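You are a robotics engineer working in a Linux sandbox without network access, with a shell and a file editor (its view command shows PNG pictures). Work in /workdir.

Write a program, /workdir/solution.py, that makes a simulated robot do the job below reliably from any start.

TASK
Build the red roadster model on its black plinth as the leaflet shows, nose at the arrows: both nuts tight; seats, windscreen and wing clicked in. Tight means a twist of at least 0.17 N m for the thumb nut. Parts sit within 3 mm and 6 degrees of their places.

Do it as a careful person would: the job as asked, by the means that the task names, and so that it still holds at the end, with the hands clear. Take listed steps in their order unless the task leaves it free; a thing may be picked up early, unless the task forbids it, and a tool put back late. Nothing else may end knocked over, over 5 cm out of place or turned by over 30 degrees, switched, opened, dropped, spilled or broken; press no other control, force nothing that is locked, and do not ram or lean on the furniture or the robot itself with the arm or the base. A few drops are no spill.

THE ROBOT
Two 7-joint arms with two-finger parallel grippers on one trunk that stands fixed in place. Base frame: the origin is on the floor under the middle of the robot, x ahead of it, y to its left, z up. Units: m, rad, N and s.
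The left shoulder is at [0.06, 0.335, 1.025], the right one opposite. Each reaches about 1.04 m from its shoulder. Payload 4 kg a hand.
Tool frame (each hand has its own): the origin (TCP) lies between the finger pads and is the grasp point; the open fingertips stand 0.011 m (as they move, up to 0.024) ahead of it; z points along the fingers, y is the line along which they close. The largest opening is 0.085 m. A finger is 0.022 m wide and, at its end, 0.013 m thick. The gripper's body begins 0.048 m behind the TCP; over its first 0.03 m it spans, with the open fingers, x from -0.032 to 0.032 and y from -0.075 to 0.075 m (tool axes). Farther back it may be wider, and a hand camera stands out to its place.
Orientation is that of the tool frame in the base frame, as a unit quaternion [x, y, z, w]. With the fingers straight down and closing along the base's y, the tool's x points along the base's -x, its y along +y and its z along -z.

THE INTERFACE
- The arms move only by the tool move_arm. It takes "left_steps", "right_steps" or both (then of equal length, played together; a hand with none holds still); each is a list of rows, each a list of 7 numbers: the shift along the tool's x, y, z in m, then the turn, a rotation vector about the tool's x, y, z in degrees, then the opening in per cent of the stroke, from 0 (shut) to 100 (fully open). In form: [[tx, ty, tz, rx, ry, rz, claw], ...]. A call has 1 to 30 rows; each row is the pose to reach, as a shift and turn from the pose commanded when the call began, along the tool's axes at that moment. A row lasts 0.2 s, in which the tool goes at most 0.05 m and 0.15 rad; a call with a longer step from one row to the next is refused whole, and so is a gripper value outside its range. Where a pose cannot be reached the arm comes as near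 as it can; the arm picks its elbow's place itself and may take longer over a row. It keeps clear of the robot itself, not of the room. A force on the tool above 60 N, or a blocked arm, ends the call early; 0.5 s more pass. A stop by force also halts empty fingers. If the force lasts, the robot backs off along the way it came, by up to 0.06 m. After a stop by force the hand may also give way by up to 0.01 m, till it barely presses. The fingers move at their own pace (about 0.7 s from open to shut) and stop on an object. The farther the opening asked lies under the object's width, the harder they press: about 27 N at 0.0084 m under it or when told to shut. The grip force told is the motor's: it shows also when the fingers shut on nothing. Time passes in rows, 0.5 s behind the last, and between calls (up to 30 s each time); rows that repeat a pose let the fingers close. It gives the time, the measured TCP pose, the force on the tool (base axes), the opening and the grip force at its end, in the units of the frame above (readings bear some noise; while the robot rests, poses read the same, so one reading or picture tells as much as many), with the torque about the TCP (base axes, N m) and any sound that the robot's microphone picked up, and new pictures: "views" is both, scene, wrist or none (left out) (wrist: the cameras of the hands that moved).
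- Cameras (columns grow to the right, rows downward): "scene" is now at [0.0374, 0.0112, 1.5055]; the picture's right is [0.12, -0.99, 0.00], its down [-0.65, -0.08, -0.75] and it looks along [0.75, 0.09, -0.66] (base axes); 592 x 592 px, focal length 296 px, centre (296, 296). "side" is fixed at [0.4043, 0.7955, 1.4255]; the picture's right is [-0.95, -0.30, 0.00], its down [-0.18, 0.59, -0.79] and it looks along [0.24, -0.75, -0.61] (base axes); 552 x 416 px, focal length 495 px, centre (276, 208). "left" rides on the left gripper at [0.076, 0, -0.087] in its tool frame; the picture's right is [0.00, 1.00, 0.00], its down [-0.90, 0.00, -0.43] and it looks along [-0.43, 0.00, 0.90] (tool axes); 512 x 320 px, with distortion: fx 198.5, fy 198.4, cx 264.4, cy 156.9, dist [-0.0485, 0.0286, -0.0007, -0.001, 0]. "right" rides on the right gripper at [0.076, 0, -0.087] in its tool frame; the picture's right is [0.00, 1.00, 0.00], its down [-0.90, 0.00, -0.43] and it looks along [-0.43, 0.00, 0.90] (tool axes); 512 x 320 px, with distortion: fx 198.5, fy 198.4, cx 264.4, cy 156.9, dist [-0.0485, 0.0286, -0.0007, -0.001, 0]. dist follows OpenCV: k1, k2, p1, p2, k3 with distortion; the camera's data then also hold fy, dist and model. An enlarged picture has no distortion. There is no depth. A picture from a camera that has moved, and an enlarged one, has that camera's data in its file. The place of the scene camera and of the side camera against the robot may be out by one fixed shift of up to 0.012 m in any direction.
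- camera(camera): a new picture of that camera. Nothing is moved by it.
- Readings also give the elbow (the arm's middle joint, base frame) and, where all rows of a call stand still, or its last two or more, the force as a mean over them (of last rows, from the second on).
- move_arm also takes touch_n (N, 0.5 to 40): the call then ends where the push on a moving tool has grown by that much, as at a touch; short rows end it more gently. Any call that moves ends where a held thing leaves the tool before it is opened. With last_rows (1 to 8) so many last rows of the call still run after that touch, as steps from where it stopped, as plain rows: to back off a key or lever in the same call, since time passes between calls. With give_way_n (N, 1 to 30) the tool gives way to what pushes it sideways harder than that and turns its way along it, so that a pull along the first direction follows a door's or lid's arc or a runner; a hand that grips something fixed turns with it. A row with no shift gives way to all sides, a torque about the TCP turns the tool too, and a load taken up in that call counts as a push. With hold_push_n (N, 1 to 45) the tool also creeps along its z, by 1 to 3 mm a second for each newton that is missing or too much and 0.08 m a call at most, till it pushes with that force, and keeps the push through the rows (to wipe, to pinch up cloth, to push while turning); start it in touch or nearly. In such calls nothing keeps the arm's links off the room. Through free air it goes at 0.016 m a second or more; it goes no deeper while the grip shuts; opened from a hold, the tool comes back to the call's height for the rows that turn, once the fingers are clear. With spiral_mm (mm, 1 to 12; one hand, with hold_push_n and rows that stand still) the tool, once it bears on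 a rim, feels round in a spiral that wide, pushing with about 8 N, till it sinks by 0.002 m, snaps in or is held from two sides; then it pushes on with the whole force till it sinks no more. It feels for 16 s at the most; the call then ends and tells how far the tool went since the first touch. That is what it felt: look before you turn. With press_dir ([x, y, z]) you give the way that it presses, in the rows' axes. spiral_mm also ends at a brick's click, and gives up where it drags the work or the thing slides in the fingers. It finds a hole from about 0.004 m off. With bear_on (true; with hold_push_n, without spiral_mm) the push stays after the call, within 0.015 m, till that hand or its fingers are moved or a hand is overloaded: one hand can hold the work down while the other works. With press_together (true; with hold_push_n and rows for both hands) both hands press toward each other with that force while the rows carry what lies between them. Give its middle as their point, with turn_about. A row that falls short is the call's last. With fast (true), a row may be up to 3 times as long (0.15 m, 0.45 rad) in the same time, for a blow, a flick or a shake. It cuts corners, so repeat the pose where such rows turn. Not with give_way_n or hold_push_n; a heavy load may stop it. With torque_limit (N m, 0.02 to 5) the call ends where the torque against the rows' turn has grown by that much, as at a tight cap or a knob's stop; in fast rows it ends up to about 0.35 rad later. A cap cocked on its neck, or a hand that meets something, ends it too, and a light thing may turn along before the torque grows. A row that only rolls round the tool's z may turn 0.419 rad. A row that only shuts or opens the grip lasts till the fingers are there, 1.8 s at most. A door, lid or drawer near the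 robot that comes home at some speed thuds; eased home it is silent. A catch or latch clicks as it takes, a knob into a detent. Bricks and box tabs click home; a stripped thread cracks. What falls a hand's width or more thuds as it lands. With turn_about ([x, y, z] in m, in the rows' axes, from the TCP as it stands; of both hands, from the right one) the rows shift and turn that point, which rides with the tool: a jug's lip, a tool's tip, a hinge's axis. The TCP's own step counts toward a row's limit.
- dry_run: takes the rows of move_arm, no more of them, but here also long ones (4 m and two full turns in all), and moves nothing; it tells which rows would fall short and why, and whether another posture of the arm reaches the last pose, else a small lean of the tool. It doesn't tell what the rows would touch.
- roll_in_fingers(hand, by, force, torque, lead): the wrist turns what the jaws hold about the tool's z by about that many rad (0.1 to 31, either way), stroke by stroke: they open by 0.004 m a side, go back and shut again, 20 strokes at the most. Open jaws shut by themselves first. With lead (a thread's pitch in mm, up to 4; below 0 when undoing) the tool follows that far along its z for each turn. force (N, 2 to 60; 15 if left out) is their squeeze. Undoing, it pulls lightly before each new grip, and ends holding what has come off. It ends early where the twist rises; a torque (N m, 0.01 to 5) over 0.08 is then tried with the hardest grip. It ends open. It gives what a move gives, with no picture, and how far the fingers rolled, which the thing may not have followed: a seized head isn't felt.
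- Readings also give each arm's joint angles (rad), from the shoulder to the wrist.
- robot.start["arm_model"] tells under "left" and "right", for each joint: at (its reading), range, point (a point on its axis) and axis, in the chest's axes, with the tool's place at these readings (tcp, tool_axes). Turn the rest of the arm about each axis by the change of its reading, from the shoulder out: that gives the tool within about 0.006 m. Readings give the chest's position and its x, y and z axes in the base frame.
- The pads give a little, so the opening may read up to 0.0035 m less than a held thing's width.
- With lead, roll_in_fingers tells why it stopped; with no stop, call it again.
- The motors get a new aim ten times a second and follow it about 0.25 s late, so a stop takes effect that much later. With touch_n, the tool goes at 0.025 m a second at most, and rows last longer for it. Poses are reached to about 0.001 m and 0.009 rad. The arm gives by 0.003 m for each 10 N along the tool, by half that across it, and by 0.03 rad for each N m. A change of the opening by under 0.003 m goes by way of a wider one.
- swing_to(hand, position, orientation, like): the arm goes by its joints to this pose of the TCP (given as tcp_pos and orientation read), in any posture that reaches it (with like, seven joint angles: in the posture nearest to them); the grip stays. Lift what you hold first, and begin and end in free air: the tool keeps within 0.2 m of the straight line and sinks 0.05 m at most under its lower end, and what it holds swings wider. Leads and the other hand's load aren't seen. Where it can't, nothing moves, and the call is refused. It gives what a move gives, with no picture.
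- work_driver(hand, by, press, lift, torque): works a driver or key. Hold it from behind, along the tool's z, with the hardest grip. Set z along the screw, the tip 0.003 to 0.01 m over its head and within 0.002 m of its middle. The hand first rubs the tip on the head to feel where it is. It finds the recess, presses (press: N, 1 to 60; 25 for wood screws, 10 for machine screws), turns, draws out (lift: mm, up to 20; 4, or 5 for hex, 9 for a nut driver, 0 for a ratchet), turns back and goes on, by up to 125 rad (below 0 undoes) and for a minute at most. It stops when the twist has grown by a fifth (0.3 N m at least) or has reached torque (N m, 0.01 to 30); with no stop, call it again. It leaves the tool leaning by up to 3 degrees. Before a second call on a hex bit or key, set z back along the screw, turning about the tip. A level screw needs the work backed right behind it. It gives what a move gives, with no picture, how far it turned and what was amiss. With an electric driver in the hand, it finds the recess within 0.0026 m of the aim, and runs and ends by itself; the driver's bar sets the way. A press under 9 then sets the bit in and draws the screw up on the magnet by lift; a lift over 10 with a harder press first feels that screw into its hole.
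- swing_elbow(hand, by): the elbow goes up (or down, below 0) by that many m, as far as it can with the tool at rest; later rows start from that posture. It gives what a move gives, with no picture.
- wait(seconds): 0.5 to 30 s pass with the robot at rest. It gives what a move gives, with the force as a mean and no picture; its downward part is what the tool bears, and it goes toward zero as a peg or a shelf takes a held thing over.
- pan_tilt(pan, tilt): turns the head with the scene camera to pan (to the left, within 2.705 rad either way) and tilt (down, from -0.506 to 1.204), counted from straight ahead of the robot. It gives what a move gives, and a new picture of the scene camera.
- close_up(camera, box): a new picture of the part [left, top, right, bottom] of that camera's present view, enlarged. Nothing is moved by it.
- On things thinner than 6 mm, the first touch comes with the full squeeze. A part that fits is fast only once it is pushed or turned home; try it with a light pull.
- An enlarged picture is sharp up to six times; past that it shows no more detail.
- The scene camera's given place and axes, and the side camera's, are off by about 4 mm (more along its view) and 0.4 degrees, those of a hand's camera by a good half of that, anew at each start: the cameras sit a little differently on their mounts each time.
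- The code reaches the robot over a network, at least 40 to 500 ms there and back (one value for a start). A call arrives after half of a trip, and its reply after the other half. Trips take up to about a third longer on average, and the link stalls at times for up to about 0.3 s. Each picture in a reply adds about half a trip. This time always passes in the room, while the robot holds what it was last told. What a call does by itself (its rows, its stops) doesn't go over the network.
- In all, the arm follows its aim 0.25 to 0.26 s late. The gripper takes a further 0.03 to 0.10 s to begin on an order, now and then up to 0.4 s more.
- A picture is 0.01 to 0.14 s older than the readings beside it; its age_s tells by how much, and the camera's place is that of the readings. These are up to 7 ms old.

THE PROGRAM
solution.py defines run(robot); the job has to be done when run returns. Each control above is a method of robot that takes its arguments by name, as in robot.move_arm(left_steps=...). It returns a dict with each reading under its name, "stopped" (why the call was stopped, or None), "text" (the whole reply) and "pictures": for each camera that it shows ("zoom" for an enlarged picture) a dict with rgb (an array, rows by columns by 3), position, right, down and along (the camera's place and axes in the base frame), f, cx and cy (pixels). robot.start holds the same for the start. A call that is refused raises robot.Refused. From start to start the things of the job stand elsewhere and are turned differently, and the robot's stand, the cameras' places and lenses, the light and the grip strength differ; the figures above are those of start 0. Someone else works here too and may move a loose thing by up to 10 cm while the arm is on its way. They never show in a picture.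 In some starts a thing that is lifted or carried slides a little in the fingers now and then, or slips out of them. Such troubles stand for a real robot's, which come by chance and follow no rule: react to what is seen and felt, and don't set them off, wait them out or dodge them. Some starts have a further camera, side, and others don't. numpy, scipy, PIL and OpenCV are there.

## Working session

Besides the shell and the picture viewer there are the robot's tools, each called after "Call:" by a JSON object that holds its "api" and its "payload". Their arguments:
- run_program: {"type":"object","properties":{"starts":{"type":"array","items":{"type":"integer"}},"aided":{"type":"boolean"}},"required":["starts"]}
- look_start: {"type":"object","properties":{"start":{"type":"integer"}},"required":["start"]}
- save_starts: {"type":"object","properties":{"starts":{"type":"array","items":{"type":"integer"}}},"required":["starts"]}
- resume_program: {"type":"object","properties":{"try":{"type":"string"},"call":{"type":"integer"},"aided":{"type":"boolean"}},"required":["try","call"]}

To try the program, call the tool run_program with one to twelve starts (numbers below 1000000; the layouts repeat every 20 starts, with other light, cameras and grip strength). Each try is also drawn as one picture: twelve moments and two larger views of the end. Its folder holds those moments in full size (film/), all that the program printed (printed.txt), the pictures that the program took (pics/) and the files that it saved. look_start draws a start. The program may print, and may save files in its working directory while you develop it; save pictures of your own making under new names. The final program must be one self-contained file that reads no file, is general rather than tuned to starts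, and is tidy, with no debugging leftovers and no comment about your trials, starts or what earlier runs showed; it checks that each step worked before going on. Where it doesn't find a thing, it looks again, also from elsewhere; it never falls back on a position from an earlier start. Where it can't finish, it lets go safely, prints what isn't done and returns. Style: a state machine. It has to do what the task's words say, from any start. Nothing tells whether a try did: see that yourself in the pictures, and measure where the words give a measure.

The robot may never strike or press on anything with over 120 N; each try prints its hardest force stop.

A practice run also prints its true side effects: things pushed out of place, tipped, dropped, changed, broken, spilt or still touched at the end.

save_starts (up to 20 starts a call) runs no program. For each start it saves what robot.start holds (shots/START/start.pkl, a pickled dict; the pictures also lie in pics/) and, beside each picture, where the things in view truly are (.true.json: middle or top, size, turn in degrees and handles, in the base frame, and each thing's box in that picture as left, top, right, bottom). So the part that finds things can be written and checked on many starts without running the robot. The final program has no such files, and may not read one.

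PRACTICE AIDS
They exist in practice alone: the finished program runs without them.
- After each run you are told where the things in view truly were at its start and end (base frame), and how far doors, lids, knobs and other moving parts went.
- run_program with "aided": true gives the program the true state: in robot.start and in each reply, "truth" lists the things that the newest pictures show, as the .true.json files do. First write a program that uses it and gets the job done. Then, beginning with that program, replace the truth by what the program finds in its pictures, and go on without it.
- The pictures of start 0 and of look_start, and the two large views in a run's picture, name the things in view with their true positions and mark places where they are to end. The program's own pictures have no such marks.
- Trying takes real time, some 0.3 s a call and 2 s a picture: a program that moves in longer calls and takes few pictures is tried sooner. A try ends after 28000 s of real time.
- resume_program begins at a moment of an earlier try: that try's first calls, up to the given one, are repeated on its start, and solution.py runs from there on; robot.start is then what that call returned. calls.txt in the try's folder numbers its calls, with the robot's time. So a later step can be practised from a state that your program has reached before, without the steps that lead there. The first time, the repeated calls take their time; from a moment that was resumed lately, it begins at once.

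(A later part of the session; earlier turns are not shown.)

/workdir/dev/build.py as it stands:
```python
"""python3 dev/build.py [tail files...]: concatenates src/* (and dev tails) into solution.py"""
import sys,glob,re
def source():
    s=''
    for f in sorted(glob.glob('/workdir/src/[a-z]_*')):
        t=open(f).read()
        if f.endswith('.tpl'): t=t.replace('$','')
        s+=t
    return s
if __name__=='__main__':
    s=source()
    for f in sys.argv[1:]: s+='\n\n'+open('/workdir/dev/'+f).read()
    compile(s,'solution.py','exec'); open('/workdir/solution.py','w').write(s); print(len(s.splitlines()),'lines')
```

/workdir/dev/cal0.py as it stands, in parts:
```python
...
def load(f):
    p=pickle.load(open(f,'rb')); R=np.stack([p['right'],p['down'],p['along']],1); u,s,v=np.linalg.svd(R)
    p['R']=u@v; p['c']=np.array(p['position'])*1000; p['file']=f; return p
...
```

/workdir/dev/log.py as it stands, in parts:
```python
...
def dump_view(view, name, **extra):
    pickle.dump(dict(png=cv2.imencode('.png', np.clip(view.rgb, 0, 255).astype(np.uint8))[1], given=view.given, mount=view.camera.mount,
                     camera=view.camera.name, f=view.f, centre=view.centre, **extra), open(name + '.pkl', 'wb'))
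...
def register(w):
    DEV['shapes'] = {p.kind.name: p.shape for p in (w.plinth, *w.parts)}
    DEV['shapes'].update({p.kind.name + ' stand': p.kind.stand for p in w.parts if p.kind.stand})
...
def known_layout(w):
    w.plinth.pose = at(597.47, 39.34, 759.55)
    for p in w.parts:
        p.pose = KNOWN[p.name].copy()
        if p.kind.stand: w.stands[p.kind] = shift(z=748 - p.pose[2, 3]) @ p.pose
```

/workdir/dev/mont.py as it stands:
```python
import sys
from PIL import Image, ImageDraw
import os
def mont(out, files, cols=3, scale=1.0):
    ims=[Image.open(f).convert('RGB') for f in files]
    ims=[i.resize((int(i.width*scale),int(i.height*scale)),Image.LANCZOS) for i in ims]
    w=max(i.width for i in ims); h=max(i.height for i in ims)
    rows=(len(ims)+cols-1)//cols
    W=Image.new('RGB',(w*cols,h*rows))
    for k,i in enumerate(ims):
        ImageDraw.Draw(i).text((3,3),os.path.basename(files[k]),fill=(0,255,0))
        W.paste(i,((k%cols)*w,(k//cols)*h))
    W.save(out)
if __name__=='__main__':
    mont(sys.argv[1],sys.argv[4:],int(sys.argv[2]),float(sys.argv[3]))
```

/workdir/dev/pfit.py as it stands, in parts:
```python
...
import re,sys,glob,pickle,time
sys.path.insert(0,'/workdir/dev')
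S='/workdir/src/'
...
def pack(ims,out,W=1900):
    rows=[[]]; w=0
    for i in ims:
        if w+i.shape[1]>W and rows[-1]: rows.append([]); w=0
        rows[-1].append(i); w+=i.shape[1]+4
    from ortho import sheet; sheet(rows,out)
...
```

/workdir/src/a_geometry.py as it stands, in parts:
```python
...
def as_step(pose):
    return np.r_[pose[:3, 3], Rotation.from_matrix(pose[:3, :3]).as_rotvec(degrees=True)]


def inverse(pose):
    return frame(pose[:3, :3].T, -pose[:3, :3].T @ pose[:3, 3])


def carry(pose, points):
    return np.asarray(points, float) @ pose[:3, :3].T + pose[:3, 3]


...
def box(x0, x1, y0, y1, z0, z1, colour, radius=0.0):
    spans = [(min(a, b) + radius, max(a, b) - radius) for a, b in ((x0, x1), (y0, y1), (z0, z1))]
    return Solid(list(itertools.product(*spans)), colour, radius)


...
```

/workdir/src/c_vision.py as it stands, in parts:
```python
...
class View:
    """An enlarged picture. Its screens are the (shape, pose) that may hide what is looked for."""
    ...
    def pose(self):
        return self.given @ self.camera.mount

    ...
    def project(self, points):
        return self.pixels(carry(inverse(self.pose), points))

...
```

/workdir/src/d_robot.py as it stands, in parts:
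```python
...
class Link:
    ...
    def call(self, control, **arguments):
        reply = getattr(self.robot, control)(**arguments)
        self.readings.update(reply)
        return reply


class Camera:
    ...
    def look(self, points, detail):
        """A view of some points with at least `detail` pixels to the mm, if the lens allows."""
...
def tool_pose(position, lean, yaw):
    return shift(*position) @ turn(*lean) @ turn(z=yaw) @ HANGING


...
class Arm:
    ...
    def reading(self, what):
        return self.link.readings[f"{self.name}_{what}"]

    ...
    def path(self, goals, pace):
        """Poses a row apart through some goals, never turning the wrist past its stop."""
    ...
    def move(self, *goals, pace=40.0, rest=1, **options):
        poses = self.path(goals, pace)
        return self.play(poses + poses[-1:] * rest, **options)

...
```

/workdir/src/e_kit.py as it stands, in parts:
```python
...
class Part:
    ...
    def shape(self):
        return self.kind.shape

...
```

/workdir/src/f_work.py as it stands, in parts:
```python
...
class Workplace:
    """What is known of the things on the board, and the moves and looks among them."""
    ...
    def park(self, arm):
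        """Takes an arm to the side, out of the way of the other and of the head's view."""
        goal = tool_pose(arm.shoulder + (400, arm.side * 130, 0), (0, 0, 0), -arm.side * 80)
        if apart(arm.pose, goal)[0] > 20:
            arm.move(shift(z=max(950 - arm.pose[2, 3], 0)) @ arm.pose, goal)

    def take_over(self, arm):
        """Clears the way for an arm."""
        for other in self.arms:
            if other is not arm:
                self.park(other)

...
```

```bash
cd /workdir; cut -c1-210 runs/006_start0/printed.txt | sed 's/STOP:stopped in row \([0-9]*\).*/STOP row \1/' | grep -v "move_arm .* {} tcp" | head -150
```

```text
[[-0.478, 0.304, -0.199, 1.571, 0.065, 1.274, 1.665], [-0.724, 0.337, -0.543, 1.567, 0.178, 1.285, 1.555]]
[ WARN:0@13.487] global loadsave.cpp:1063 imwrite_ Unsupported depth image for selected encoder is fallbacked to CV_8U.
  f001_ #13 score 0.89 n 669 moved [12.56  6.3  -6.77 -0.    0.   -0.12] doubt [0.08 0.07 0.14 0.   0.   0.04] (615, 986) 1.6s
calibrated 0.8235503310009468 [597.45  39.25 759.21  -0.     0.    89.65] [array([ 2.12, -0.55, -1.64,  0.12, -0.14,  0.24]), array([ 0.43,  1.69,  0.64, -0.36, -0.13,  0.26])]
== floor pan
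  f002_floor_pan #53 score 0.74 n 817 moved [-0.11 -0.43 -1.2  -0.1  -0.22 -0.21] doubt [0.05 0.08 0.13 0.12 0.15 0.03] (621, 513) 1.6s
    #55 76s move_arm left {'touch_n': 6} tcp [743.1  97.3 777.9] F [0.5, 0.0, 0.9] M [-0.01, 0.0, -0.03] open 0.0525 0.0  []
   miss [-0.18  0.34  0.35  0.27 -0.07  0.21]
  f003_floor_pan #57 score 0.68 n 690 moved [-0.14  0.24  0.16  0.03  0.16 -0.2 ] doubt [0.06 0.1  0.11 0.14 0.13 0.04] (592, 513) 1.3s
   before vs plan [ 0.03 -0.45 -0.6  -0.49  0.03 -0.08] width 43.5 44.3
  f004_floor_pan #61 score 0.68 n 618 moved [ 0.1  -0.59 -0.58 -0.56 -0.05  0.06] doubt [0.15 0.07 0.16 0.14 0.16 0.07] (561, 514) 0.8s
  f005_floor_pan #80 score 0.69 n 625 moved [-0.76 -0.37  0.67  0.24 -2.61  0.11] doubt [0.16 0.07 0.17 0.14 0.17 0.07] (560, 513) 0.7s
    #85 120s move_arm left {'touch_n': 3} tcp [742.6  97.5 778.7] F [0.0, -0.5, -0.7] M [-0.03, 0.11, 0.01] open 0.0443 25.9 STOP row 17
   down: left [-0.06 -0.08  0.18 -0.15  0.04 -0.09]
  f006_floor_pan #90 score 0.77 n 867 moved [-0.64 -0.07 -0.21  0.02  0.15  0.05] doubt [0.05 0.08 0.11 0.11 0.14 0.03] (621, 513) 1.5s
   joints [0.171, 1.157, 0.113, 0.698, -0.52, 1.271, 1.6]
== rear wheel set
  f007_rear_wheel_set #93 score 0.88 n 419 moved [-0.2  -0.56 -0.69 -0.01 -0.06 -0.33] doubt [0.08 0.12 0.23 0.4  0.2  0.12] (320, 512) 0.6s
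    #95 137s move_arm left {'touch_n': 6} tcp [712.  393.1 799.1] F [-0.1, -0.4, -0.4] M [0.0, 0.02, -0.02] open 0.0241 0.1  []
   miss [ 0.03  0.13 -0.58 -0.02 -0.07  0.07]
  f008_rear_wheel_set #96 score 0.91 n 382 moved [-0.02  0.02 -0.21  0.   -0.16  0.08] doubt [0.08 0.14 0.19 0.4  0.18 0.14] (320, 512) 0.5s
   before vs plan [-0.09 -0.23  0.94 -0.13  0.07 -0.15] width 15 15.5
  f009_rear_wheel_set #99 score 0.92 n 393 moved [-0.69  0.25  1.87 -0.29 -0.61 -0.14] doubt [0.48 0.08 0.4  0.2  1.7  0.15] (320, 512) 0.5s
  f010_rear_wheel_set #117 score 0.93 n 372 moved [ 0.32  0.21  0.28 -0.27 -0.32  0.11] doubt [0.52 0.09 0.41 0.21 1.68 0.15] (320, 512) 0.4s
    #122 188s move_arm left {'touch_n': 3} tcp [710.8 393.3 799.6] F [0.3, 0.1, 0.3] M [0.08, -0.03, -0.03] open 0.015 26.8 STOP row 17
   down: left [ 0.41  0.57 -0.53 -0.19  0.1   0.28]
  f011_rear_wheel_set #126 score 0.89 n 419 moved [ 0.17 -0.34  0.07  0.   -0.04 -0.15] doubt [0.07 0.12 0.23 0.4  0.2  0.12] (320, 512) 0.7s
   joints [0.185, 1.098, 0.815, 0.873, -0.7, 1.401, -1.157]
== dashboard
  f012_dashboard #129 score 0.87 n 258 moved [ 0.41 -0.12 -0.09 -0.03  0.01 -0.35] doubt [0.23 0.13 0.33 0.36 0.35 0.14] (320, 512) 0.4s
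    #131 207s move_arm right {'touch_n': 6} tcp [ 733.8 -172.1  800.2] F [0.9, 0.6, -0.9] M [0.03, -0.01, 0.0] open 0.0226 0.1  []
   miss [-0.41 -0.66  1.02 -0.07 -0.06  0.11]
  f013_dashboard #132 score 0.89 n 245 moved [ 0.37  0.01 -0.39 -0.05 -0.01  0.05] doubt [0.25 0.13 0.29 0.36 0.33 0.14] (320, 512) 0.6s
   before vs plan [ 0.74  0.61 -0.6   0.03  0.07 -0.16] width 13.8 14.1
  f014_dashboard #135 score 0.83 n 162 moved [ 0.39  0.6   0.32  0.07 -0.06  0.22] doubt [0.35 0.1  0.43 0.68 0.53 0.18] (320, 512) 0.3s
  f015_dashboard #149 score 0.84 n 177 moved [-0.36  0.26  0.37 -0.    0.06  0.11] doubt [0.35 0.09 0.42 0.68 0.53 0.17] (320, 512) 0.4s
    #154 252s move_arm right {'touch_n': 3} tcp [ 735.3 -171.4  800.7] F [-0.4, 0.1, 1.1] M [-0.02, -0.02, -0.01] open 0.0141 26.9 STOP row 17
   down: left [ 0.17 -0.74 -0.83  0.18  0.29  0.19]
  f016_dashboard #158 score 0.88 n 262 moved [ 0.07 -0.27  0.24  0.02 -0.03 -0.07] doubt [0.23 0.13 0.33 0.36 0.34 0.14] (320, 512) 0.4s
   joints [0.255, 1.038, 0.03, 0.803, 0.002, 1.22, -0.244]
== centre console
  f017_centre_console #160 score 0.91 n 204 moved [ 0.06  0.26  0.02  0.16  0.05 -0.38] doubt [0.06 0.17 0.34 0.32 0.33 0.2 ] (320, 512) 0.4s
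    #162 264s move_arm right {'touch_n': 6} tcp [ 629.9 -213.4  780.1] F [-0.6, -0.6, -0.5] M [0.0, -0.01, -0.01] open 0.0206 0.0  []
   miss [ 0.1   0.84  0.41  0.19 -0.08 -0.06]
  f018_centre_console #163 score 0.90 n 204 moved [ 0.06  0.32 -0.03  0.31 -0.01 -0.05] doubt [0.06 0.21 0.31 0.3  0.33 0.19] (320, 512) 0.3s
   before vs plan [ 0.11 -0.8  -0.37 -0.2   0.38  0.1 ] width 11.7 12.0
  f019_centre_console #166 score 0.86 n 154 moved [-0.68  0.15 -0.03 -0.27  0.29 -0.17] doubt [0.29 0.09 0.47 0.46 0.48 0.24] (320, 512) 0.2s
  f020_centre_console #177 score 0.85 n 171 moved [ 0.18 -0.86  0.39  0.1   0.06  1.19] doubt [0.29 0.09 0.47 0.46 0.48 0.23] (320, 512) 0.2s
    #180 302s move_arm right {'touch_n': 3} tcp [ 629.6 -212.8  780.7] F [-0.2, 0.2, 0.4] M [0.02, 0.0, -0.02] open 0.012 27.0 STOP row 16
   down: left [-0.1   0.17 -0.12 -0.21 -0.05  0.38]
  f021_centre_console #184 score 0.92 n 204 moved [ 0.66 -0.18  0.03  0.09  0.07  0.5 ] doubt [0.06 0.18 0.34 0.32 0.33 0.19] (320, 512) 0.4s
   joints [0.026, 0.88, -0.34, 1.276, 0.298, 1.035, 1.182]
== left seat
  f022_left_seat #186 score 0.90 n 264 moved [ 0.19 -0.01 -0.33 -0.02 -0.01 -0.1 ] doubt [0.07 0.17 0.32 0.29 0.24 0.4 ] (320, 512) 0.3s
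    #188 313s move_arm right {'touch_n': 6} tcp [ 559.7 -196.8  795.1] F [0.1, 0.2, -1.2] M [0.0, -0.02, 0.02] open 0.0377 0.1  []
   miss [-1.4   0.54  1.39  0.01 -0.14  0.06]
  f023_left_seat #189 score 0.86 n 264 moved [-0.38  0.02 -0.37 -0.01  0.07 -0.09] doubt [0.07 0.18 0.26 0.33 0.25 0.4 ] (320, 512) 0.4s
   before vs plan [ 1.42 -0.91 -1.03  0.06  0.13  0.03] width 28.7 28.8
  f024_left_seat #192 score 0.90 n 202 moved [ 1.07  0.19 -0.21 -0.02 -0.26  0.06] doubt [0.42 0.09 0.57 0.28 0.7  0.42] (320, 512) 0.3s
  f025_left_seat #204 score 0.87 n 204 moved [ 0.7  -0.31  0.46 -0.06 -2.03  0.03] doubt [0.42 0.09 0.58 0.27 0.65 0.42] (320, 512) 0.3s
    #209 353s move_arm right {'touch_n': 3} tcp [ 557.1 -198.2  796.4] F [0.0, -0.1, 0.5] M [0.03, -0.01, 0.02] open 0.0288 27.1 STOP row 16
   down: left [-0.68  1.56  0.01 -0.3   0.31 -0.07]
  f026_left_seat #213 score 0.90 n 250 moved [ 0.22 -0.11 -0.1   0.25  0.14  0.24] doubt [0.08 0.15 0.32 0.28 0.23 0.41] (320, 512) 0.3s
   joints [0.007, 0.728, -0.375, 1.56, 0.276, 0.895, 1.103]
== bonnet
  f027_bonnet #217 score 0.82 n 392 moved [ 0.18 -0.06 -1.12 -0.35  0.1  -0.35] doubt [0.05 0.08 0.16 0.14 0.25 0.1 ] (625, 519) 0.7s
    #219 368s move_arm left {'touch_n': 6} tcp [565.4 283.2 772.1] F [-0.7, 0.3, 1.2] M [0.0, 0.01, 0.0] open 0.0653 0.1  []
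   miss [-0.54 -1.74 -1.23 -0.22  0.14  0.13]
  f028_bonnet #220 score 0.83 n 338 moved [ 0.22  0.11 -0.38  0.09 -0.16 -0.03] doubt [0.08 0.1  0.17 0.21 0.3  0.15] (320, 512) 0.5s
   before vs plan [ 0.44  1.54  1.62  0.38 -0.22 -0.11] width 55.8 55.9
  f029_bonnet #224 score 0.84 n 325 moved [ 0.94 -0.57  1.37 -0.   -0.06  0.35] doubt [0.09 0.06 0.14 0.3  0.2  0.12] (625, 521) 0.6s
  f030_bonnet #239 score 0.84 n 323 moved [-0.07  0.05  0.11  0.05 -0.02 -0.08] doubt [0.08 0.06 0.15 0.3  0.2  0.12] (626, 522) 0.5s
    #244 411s move_arm left {'touch_n': 3} tcp [564.5 284.3 772.3] F [-0.1, 0.2, -1.5] M [-0.06, -0.03, 0.01] open 0.0559 26.4 STOP row 16
   down: left [ 0.7  -1.21  0.35 -0.07 -0.1  -0.06]
  f031_bonnet #249 score 0.86 n 390 moved [ 0.37 -0.16 -0.05 -0.04  0.06  0.01] doubt [0.05 0.08 0.15 0.12 0.25 0.1 ] (622, 515) 0.5s
   joints [0.225, 0.723, 0.223, 1.609, -0.202, 0.833, 1.653]
== rear deck
  f032_rear_deck #252 score 0.89 n 389 moved [ 0.17 -0.16 -0.77 -0.11 -0.07 -0.42] doubt [0.05 0.09 0.14 0.2  0.27 0.08] (623, 516) 0.7s
    #254 422s move_arm left {'touch_n': 6} tcp [655.6 298.1 773.6] F [0.2, -0.6, 0.8] M [-0.01, 0.01, 0.01] open 0.0653 0.1  []
   miss [-1.43  1.28 -1.45 -0.07  0.06  0.23]
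  f033_rear_deck #255 score 0.83 n 411 moved [-0.19 -0.04 -0.33  0.08  0.04  0.04] doubt [0.06 0.1  0.13 0.19 0.27 0.11] (320, 512) 0.4s
   before vs plan [ 1.48 -1.09  1.77  0.03 -0.13 -0.27] width 55.9 56.099999999999994
  f034_rear_deck #258 score 0.78 n 393 moved [ 1.43 -0.84  2.1   0.01 -0.24 -0.21] doubt [0.11 0.07 0.14 0.34 0.23 0.11] (320, 512) 0.3s
  f035_rear_deck #272 score 0.77 n 393 moved [-0.29 -0.02  0.03 -0.01  0.02  0.1 ] doubt [0.11 0.07 0.13 0.34 0.23 0.11] (320, 512) 0.3s
    #274 461s move_arm left {'touch_n': 3} tcp [656.5 296.9 773.9] F [0.0, 0.5, 0.3] M [0.06, -0.07, 0.05] open 0.0561 26.8 STOP row 17
   down: left [-0.87 -0.67 -0.08  0.02 -0.08  0.09]
  f036_rear_deck #279 score 0.88 n 389 moved [-0.43  0.19 -0.05 -0.1  -0.05  0.04] doubt [0.05 0.09 0.14 0.2  0.27 0.08] (624, 518) 0.8s
   joints [0.182, 0.895, 0.265, 1.229, -0.243, 1.047, 1.688]
== rear nut
  f037_rear_nut #282 score 0.74 n 178 moved [ 0.06  0.39 -0.2  -0.   -0.07 -0.  ] doubt [0.07 0.18 0.34 0.37 0.38 0.01] (320, 512) 0.3s
    #284 476s move_arm right {'touch_n': 6} tcp [ 555.2 -322.   773.9] F [0.8, -0.4, 0.6] M [0.01, -0.01, -0.01] open 0.0331 0.1  []
   miss [-1.59 -0.83 -0.48  0.07 -0.16 -0.16]
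  f038_rear_nut #285 score 0.78 n 178 moved [-0.01  0.24  0.15 -0.02  0.01  0.  ] doubt [0.07 0.21 0.29 0.36 0.37 0.01] (320, 512) 0.3s
   before vs plan [ 1.84  0.83  0.32 -0.06  0.14  0.16] width 24.1 24.8
  f039_rear_nut #288 score 0.73 n 178 moved [ 2.37 -0.25 -0.47  0.1   1.41 -0.01] doubt [0.28 0.08 0.43 0.57 0.79 0.69] (320, 512) 0.3s
  f040_rear_nut #299 score 0.77 n 178 moved [ 0.31  0.38 -0.15 -0.    0.34  0.05] doubt [0.28 0.08 0.42 0.58 0.79 0.69] (320, 512) 0.3s
    #304 517s move_arm right {'touch_n': 3} tcp [ 556.2 -323.2  774.6] F [-0.1, 0.6, 0.1] M [0.0, 0.0, -0.04] open 0.0248 27.0 STOP row 14
   down: left [-0.76 -0.39  1.58 -0.16 -0.15  0.3 ]
  f041_rear_nut #308 score 0.76 n 178 moved [-0.31 -0.21 -0.15  0.19  0.1  -0.  ] doubt [0.07 0.18 0.34 0.37 0.37 0.01] (320, 512) 0.4s
   joints [-0.185, 0.731, -0.349, 1.642, 0.356, 0.827, 1.25]
== left flank
  f042_left_flank #313 score 0.79 n 352 moved [ 0.68  0.29 -0.24  0.31 -0.15 -0.42] doubt [0.08 0.2  0.26 0.12 0.19 0.05] (920, 516) 0.9s
    #315 534s move_arm left {'touch_n': 6} tcp [827.8 205.4 789.7] F [-0.7, 0.2, 0.4] M [-0.01, -0.04, 0.0] open 0.0256 0.0  []
   miss [-0.62  1.33 -0.98 -0.2   0.05  0.19]
  f043_left_flank #317 score 0.70 n 235 moved [-0.5  -0.52 -0.1  -0.31 -0.14 -0.12] doubt [0.09 0.26 0.27 0.21 0.23 0.09] (622, 514) 0.7s
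   before vs plan [  1.04  -3.17   1.19 -10.66   0.29  -0.11] width 11.3 12.9
  f044_left_flank #323 score 0.60 n 195 moved [ 1.67 -0.92  0.36 -0.87  0.77 -0.36] doubt [0.31 0.09 0.42 0.38 0.3  0.1 ] (623, 910) 0.8s
  f045_left_flank #342 score 0.78 n 188 moved [ 3.46 -0.18  2.26 -0.76 -4.76  0.33] doubt [0.26 0.07 0.44 0.34 0.34 0.08] (623, 876) 0.8s
    #347 579s move_arm left {'touch_n': 3} tcp [545.1  41.5 803.8] F [0.7, 0.6, 0.3] M [-0.08, 0.03, -0.01] open 0.0121 26.9 STOP row 16
   down: left [-0.8  -0.76  0.79 -0.02  0.22 -0.15]
  f046_left_flank #353 score 0.80 n 333 moved [ 0.02  0.11 -0.02 -0.05  0.12 -0.11] doubt [0.06 0.19 0.28 0.13 0.2  0.04] (926, 521) 0.8s
   joints [0.599, 0.737, 0.168, 1.445, -0.206, 0.916, 1.223]
== right flank
  f047_right_flank #358 score 0.62 n 401 moved [ 0.12  0.79  0.58  0.32  0.21 -0.31] doubt [0.07 0.16 0.27 0.17 0.16 0.05] (923, 518) 0.9s
    #360 598s move_arm right {'touch_n': 6} tcp [ 841.3 -135.6  790.4] F [-0.8, 0.8, -1.0] M [-0.03, 0.01, 0.0] open 0.0272 0.0  []
   miss [-0.36  0.98  0.93 -0.04  0.    0.21]
  f048_right_flank #362 score 0.65 n 237 moved [ 0.13  0.2  -0.1  -0.08  0.05 -0.06] doubt [0.1  0.21 0.29 0.26 0.22 0.09] (622, 514) 0.7s
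   before vs plan [ 0.48  2.75 -0.29 14.85 -0.12  2.46] width 11.3 13.0
  f049_right_flank #366 score 0.63 n 181 moved [-0.83  0.2   0.73  0.58 -1.92  0.43] doubt [0.28 0.13 0.62 0.58 0.59 0.15] (622, 514) 0.5s
  f050_right_flank #383 score 0.75 n 181 moved [ 0.2   0.01 -0.71 -0.27  0.86  0.09] doubt [0.29 0.12 0.59 0.57 0.59 0.16] (622, 514) 0.6s
    #388 640s move_arm right {'touch_n': 3} tcp [648.3  30.1 803.1] F [0.6, 0.6, 1.3] M [-0.02, -0.05, -0.01] open 0.013 26.8 STOP row 17
   down: left [-0.85  0.52  0.98  0.32  0.43 -0.03]
  f051_right_flank #394 score 0.70 n 324 moved [-0.78  0.21  0.23  0.42 -0.61 -0.51] doubt [0.07 0.17 0.29 0.19 0.28 0.04] (924, 519) 0.9s
   joints [0.374, 1.031, -0.251, 0.859, 0.058, 1.176, 1.058]
== windscreen
  f052_windscreen #397 score 0.70 n 347 moved [ 0.2  -0.43 -0.22 -0.75  1.01  0.68] doubt [0.36 0.33 0.38 0.17 1.22 1.03] (620, 514) 0.7s
    #399 655s move_arm right {'touch_n': 6} tcp [ 732.3 -264.7  798. ] F [-0.8, -0.7, -0.7] M [0.01, -0.02, 0.0] open 0.0114 0.0 STOP row 6
   miss [  1.68  -3.7  -11.88  -0.3    0.02  -0.03]
  f053_windscreen #400 score 0.83 n 222 moved [ 0.18 -1.32  0.    2.79 -1.24 -1.44] doubt [0.28 0.31 0.38 0.24 0.79 0.64] (320, 512) 0.4s
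   before vs plan [-2.21  5.8  11.01  3.07  1.85  0.55] width 2.5 1.7
  f054_windscreen #403 score 0.63 n 248 moved [ 0.52  0.83  5.96  0.68 -2.15 -0.08] doubt [0.58 0.08 0.96 0.27 1.8  0.15] (320, 512) 0.3s
  f055_windscreen #417 score 0.70 n 260 moved [-2.45  0.08  6.1   0.37  3.96 -0.05] doubt [0.65 0.08 0.93 0.26 1.64 0.14] (320, 512) 0.4s
    #422 697s move_arm right {'touch_n': 3} tcp [ 732.8 -269.7  796.5] F [-0.4, 1.6, 1.1] M [0.06, -0.05, 0.1] open 0.0017 21.1 STOP row 16
   down: left [-0.52 -0.56  0.77  0.08  0.25  0.28]
  f056_windscreen #426 score 0.73 n 376 moved [-0.65 -0.53  0.05 -0.7  -1.08 -0.96] doubt [0.32 0.34 0.39 0.22 0.97 0.84] (320, 512) 0.5s
   joints [-0.157, 1.162, 0.288, 0.846, -0.972, 1.445, 0.543]
== wing
  f057_wing #429 score 0.75 n 208 moved [ 1.01  0.42 -0.44  0.02 -0.7  -0.39] doubt [0.15 0.09 0.3  0.39 0.3  0.12] (623, 512) 0.6s
    #431 710s move_arm right {'touch_n': 6} tcp [ 730.8 -315.5  790.9] F [0.8, 0.5, -0.1] M [-0.04, 0.01, -0.02] open 0.031 0.0  []
   miss [-0.74  0.28  0.48 -0.01  0.15  0.18]
  f058_wing #432 score 0.65 n 224 moved [ 0.82 -0.17 -0.62  0.07 -0.5  -0.48] doubt [0.18 0.1  0.29 0.39 0.29 0.16] (320, 512) 0.4s
   before vs plan [ 1.26 -0.11  0.22  0.03  0.35  0.3 ] width 21.7 21.7
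  f059_wing #435 score 0.82 n 189 moved [-2.41  0.61  1.3   0.17  4.07  0.02] doubt [0.27 0.08 0.49 0.65 0.47 0.14] (320, 512) 0.3s
  f060_wing #449 score 0.84 n 197 moved [ 0.55  0.24 -0.6   0.08  1.84  0.23] doubt [0.21 0.08 0.47 0.65 0.41 0.12] (320, 512) 0.4s
    #454 752s move_arm right {'touch_n': 3} tcp [ 734.3 -315.3  801.6] F [0.4, -1.1, -0.9] M [-0.06, -0.03, 0.01] open 0.0217 26.5 STOP row 7
   down: left [-0.78  1.03  9.94 -0.06  0.06  0.06]
  f061_wing #458 score 0.47 n 224 moved [ 1.98  0.04 -0.04  0.02  0.06  0.08] doubt [0.2  0.13 0.39 0.4  0.38 0.2 ] (320, 512) 0.3s
   joints [0.188, 1.094, 0.541, 0.744, -0.48, 1.393, 0.162]
== roll hoop
  f062_roll_hoop #461 score 0.78 n 127 moved [ 4.72  0.35 -0.03 -0.03 -0.   -1.21] doubt [2.06 0.12 0.4  0.34 0.4  0.26] (320, 512) 0.5s
```

```bash
cd /workdir; python3 dev/mont.py /tmp/m.png 4 0.9 runs/006_start0/u_{rear_wheel_set,dashboard,centre_console,left_seat,bonnet,rear_deck,rear_nut,windscreen,wing,roll_hoop}_[01].jpg; python3 -c "
from PIL import Image; import glob
print([ (f[16:],Image.open(f).size) for f in sorted(glob.glob('runs/006_start0/u_*.jpg'))])"
```

```text
[('u_bonnet_0.jpg', (516, 624)), ('u_bonnet_1.jpg', (529, 630)), ('u_bonnet_2.jpg', (523, 627)), ('u_centre_console_0.jpg', (512, 320)), ('u_centre_console_1.jpg', (512, 320)), ('u_centre_console_2.jpg', (512, 320)), ('u_dashboard_0.jpg', (521, 625)), ('u_dashboard_1.jpg', (520, 625)), ('u_dashboard_2.jpg', (522, 629)), ('u_floor_pan_0.jpg', (1096, 321)), ('u_floor_pan_1.jpg', (1003, 544)), ('u_floor_pan_2.jpg', (1451, 322)), ('u_left_flank_0.jpg', (515, 623)), ('u_left_flank_1.jpg', (515, 622)), ('u_left_flank_2.jpg', (1001, 607)), ('u_left_seat_0.jpg', (512, 320)), ('u_left_seat_1.jpg', (512, 320)), ('u_left_seat_2.jpg', (521, 621)), ('u_rear_deck_0.jpg',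 (528, 626)), ('u_rear_deck_1.jpg', (523, 626)), ('u_rear_deck_2.jpg', (523, 617)), ('u_rear_nut_0.jpg', (512, 320)), ('u_rear_nut_1.jpg', (512, 320)), ('u_rear_nut_2.jpg', (512, 320)), ('u_rear_wheel_set_0.jpg', (996, 322)), ('u_rear_wheel_set_1.jpg', (1007, 630)), ('u_rear_wheel_set_2.jpg', (996, 322)), ('u_right_flank_0.jpg', (519, 623)), ('u_right_flank_1.jpg', (514, 622)), ('u_right_flank_2.jpg', (1000, 561)), ('u_roll_hoop_0.jpg', (512, 320)), ('u_roll_hoop_1.jpg', (512, 320)), ('u_roll_hoop_2.jpg', (512, 320)), ('u_windscreen_0.jpg', (521, 626)), ('u_windscreen_1.jpg', (522, 626)), ('u_windscreen_2.jpg', (529, 630)), ('u_wing_0.jpg', (515, 623)), ('u_wing_1.jpg', (520, 626)), ('u_wing_2.jpg', (523, 625))]
```

```bash
cd /workdir; cat > dev/load.py <<'E'
import sys,glob,pickle,time,os; sys.path.insert(0,'/workdir/dev')
from pfit import *
class Cam2:
    def __init__(s,m,name): s.mount=m; s.name=name; s.spread=np.repeat((2.5,.3),3)
def loadview(f):
    d=pickle.load(open(f,'rb')); g=d['given']
    pic=dict(rgb=cv2.imdecode(d['png'],1),right=g[:3,0],down=g[:3,1],along=g[:3,2],position=g[:3,3]/1000,f=d['f'],cx=d['centre'][0]+.5,cy=d['centre'][1]+.5)
    v=View(pic,Cam2(d['mount'],d['camera'])); v.d=d; v.name=f.split('/')[-1][:-4]; v.h=int(d['camera']=='right'); return v
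from ortho import ortho as _o, sheet
def ortho(v,pose,axis,level,ur,vr,s=6,gain=1.0):
    u=np.arange(ur[0],ur[1],1/s); w=np.arange(vr[1],vr[0],-1/s); U,V=np.meshgrid(u,w)
    P=np.zeros(U.shape+(3,)); o=[i for i in range(3) if i!=axis]; P[...,o[0]]=U; P[...,o[1]]=V; P[...,axis]=level
    uv=v.project(carry(pose,P)).astype(np.float32)
    im=cv2.remap(v.rgb,uv[...,0],uv[...,1],cv2.INTER_CUBIC)
    im=(255*(im/255.)**(1/gain)).astype(np.uint8); ov=im.copy()
    for a in range(int(np.ceil(ur[0]/10))*10,int(ur[1]),10):
        x=int(round((a-ur[0])*s)); cv2.line(ov,(x,0),(x,im.shape[0]),(0,255,255),1)
    for a in range(int(np.ceil(vr[0]/10))*10,int(vr[1]),10):
        y=int(round((vr[1]-a)*s)); cv2.line(ov,(0,y),(im.shape[1],y),(0,255,255),1)
    im=cv2.addWeighted(im,.8,ov,.2,0)
    for a in range(int(np.ceil(ur[0]/10))*10,int(ur[1]),10): cv2.putText(im,str(a),(int((a-ur[0])*s)-10,12),0,.38,(0,0,255),1)
    for a in range(int(np.ceil(vr[0]/10))*10,int(vr[1]),10): cv2.putText(im,str(a),(0,int((vr[1]-a)*s)+4),0,.38,(0,0,255),1)
    return im
E
cat > /tmp/s.py <<'E'
from load import *
ims=[]
for n in 'dashboard centre_console left_seat bonnet rear_deck rear_nut windscreen wing roll_hoop'.split():
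    for k in (0,1):
        im=cv2.imread(f'/workdir/runs/006_start0/u_{n}_{k}.jpg')[...,::-1]; im=(255*(im/255.)**.7).astype(np.uint8)
        w=im.shape[1]; ims.append(np.ascontiguousarray(im[:,w//2-180:w//2+180]))
pack(ims,'/tmp/m.png',W=2200)
E
PYTHONPATH=dev python3 /tmp/s.py
```

```text
Traceback (most recent call last):
  File "/tmp/s.py", line 1, in <module>
    from load import *
  File "/workdir/dev/load.py", line 2, in <module>
    from pfit import *
  File "/workdir/dev/pfit.py", line 5, in <module>
    exec(open(S+'a_geometry.py').read()); exec(open(S+'c_vision.py').read())
    ~~~~^^^^^^^^^^^^^^^^^^^^^^^^^^^^^^^^
  File "<string>", line 14, in <module>
ModuleNotFoundError: No module named 'cv2'
```

View /tmp/m.png

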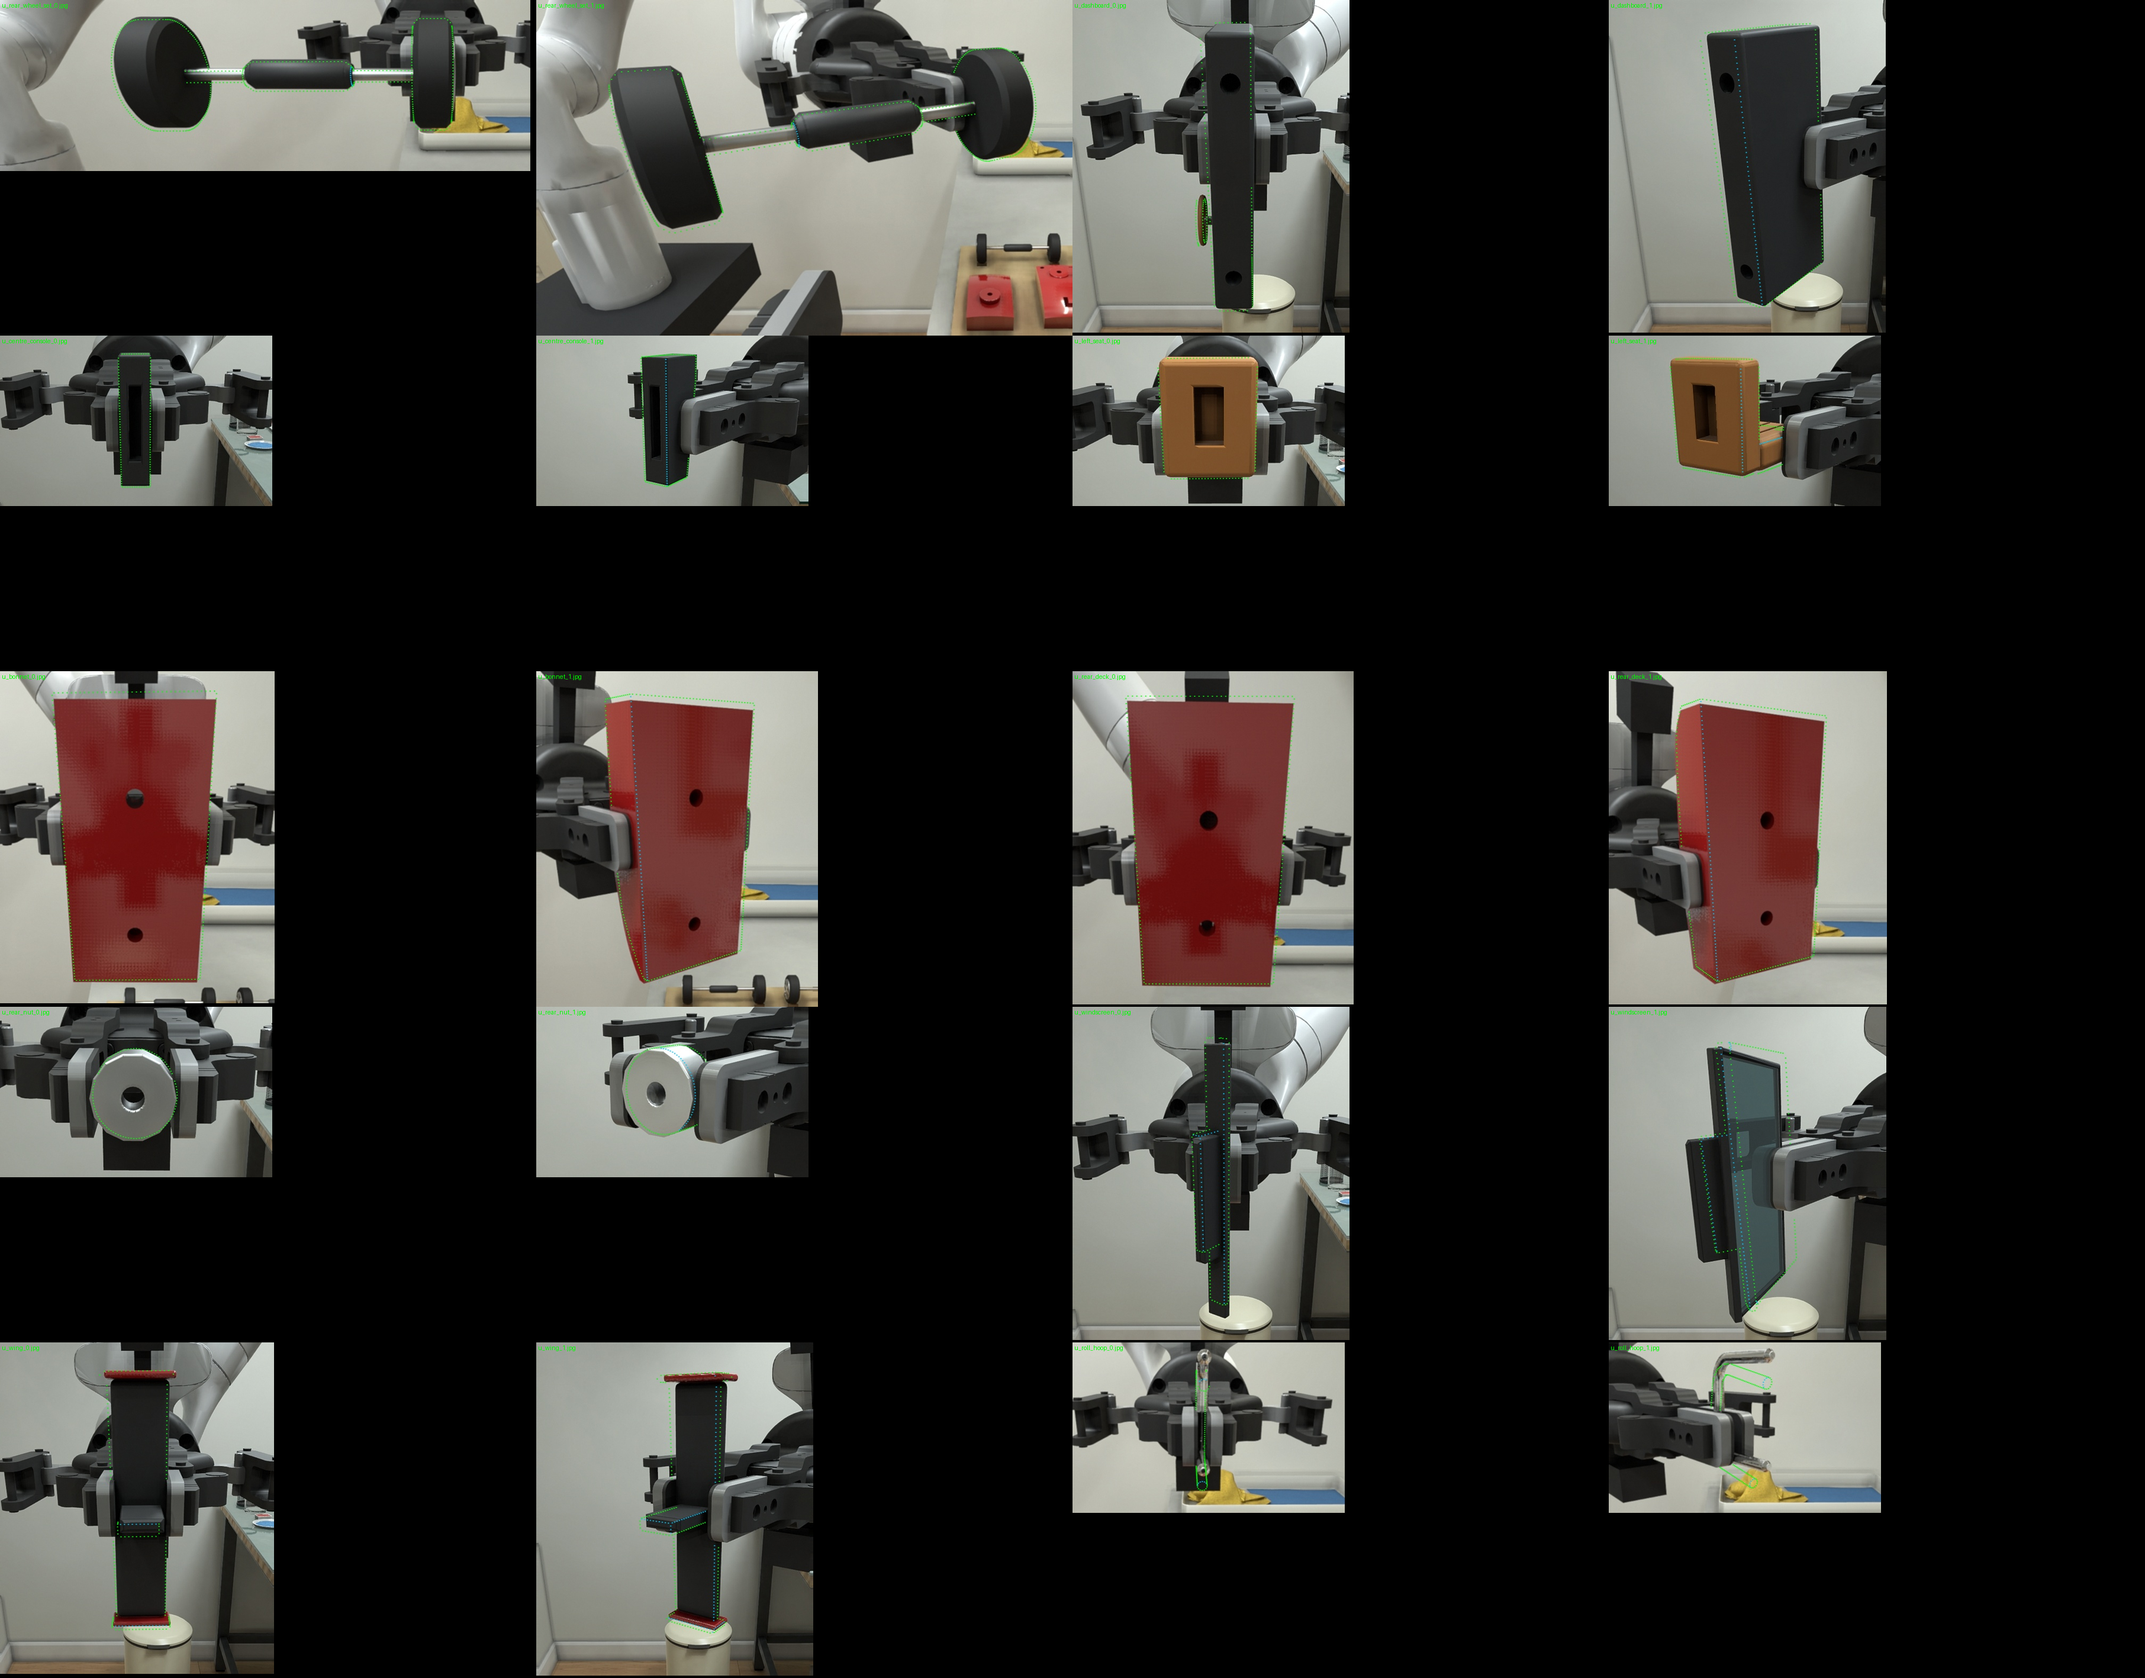

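```bash
cd /workdir; cat > dev/fine.py <<'E'
def run(robot):
    w = Workplace(robot); register(w); known_layout(w); t00 = time.time()
    for a in w.arms: w.park(a)
    v = w.head.look(carry(w.plinth.pose, box(-420, 440, -300, 110, -12, 50, 0).points), 1.5); dump_view(v, 'scene')
    print('t', time.time() - t00)
    for a, y, yaw in ((w.arms[0], 100, -90), (w.arms[1], 0, 90)):
        w.take_over(a); home = tool_pose((597, y, 900), (0, 0, 0), yaw); a.move(home); a.move(home)
        start = a.pose; state = dict(c=np.zeros(3))
        def go(points, tag, **k):
            R = start[:3, :3]; rows = [[*map(float, R.T @ (np.array(p, float) - state['c']) / 1000), 0, 0, 0, 100] for p in points]
            w.link.call('move_arm', **{a.name + '_steps': rows}, **k); state['c'] = np.array(points[-1], float)
            print(tag.ljust(12), 'cmd', state['c'], 'err', a.pose[:3, 3] - start[:3, 3] - state['c'], as_step(a.pose @ inverse(start))[3:], a.reading('joint angles'))
        for ax in range(3):
            for d in (5, 0, -5, 0):
                go([d * np.eye(3)[ax]], 'step')
        go([np.zeros(3)] * 10, 'rest')
        def dither(c, amp, n, period):
            return [c + amp * (1 - i / n) * np.array([np.cos(2 * np.pi * i / period), np.sin(2 * np.pi * i / period), np.cos(2 * np.pi * i / period + 2)]) for i in range(n + 1)]
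        for amp, n, period in ((3, 12, 4), (2, 8, 2), (2, 8, 4)):
            for off in ((5, 5, 5), (-5, -5, -5), (5, -5, 0)):
                go([np.array(off)], 'away'); go(dither(np.zeros(3), amp, n, period), 'dither %s' % amp)
        for off in ((5, 5, 0), (-5, -5, 0)):
            go([np.array(off)], 'away'); go([np.zeros(3)], 'back')
            for z in (2, 4, 6, 9, 12, 16, 20): go([(0, 0, -z + 1), (0, 0, -z)], 'down')
            go([np.zeros(3)], 'up')
        for d in (0.3, 0.6, 0.9, 1.2, 1.5, 1.8, 1.5, 1.2, 0.9, 0.6, 0.3, 0, -0.3): go([(0, d, 0)], 'small y')
        print('t', time.time() - t00)
E
python3 dev/build.py log.py fine.py
```

```text
1245 lines
```

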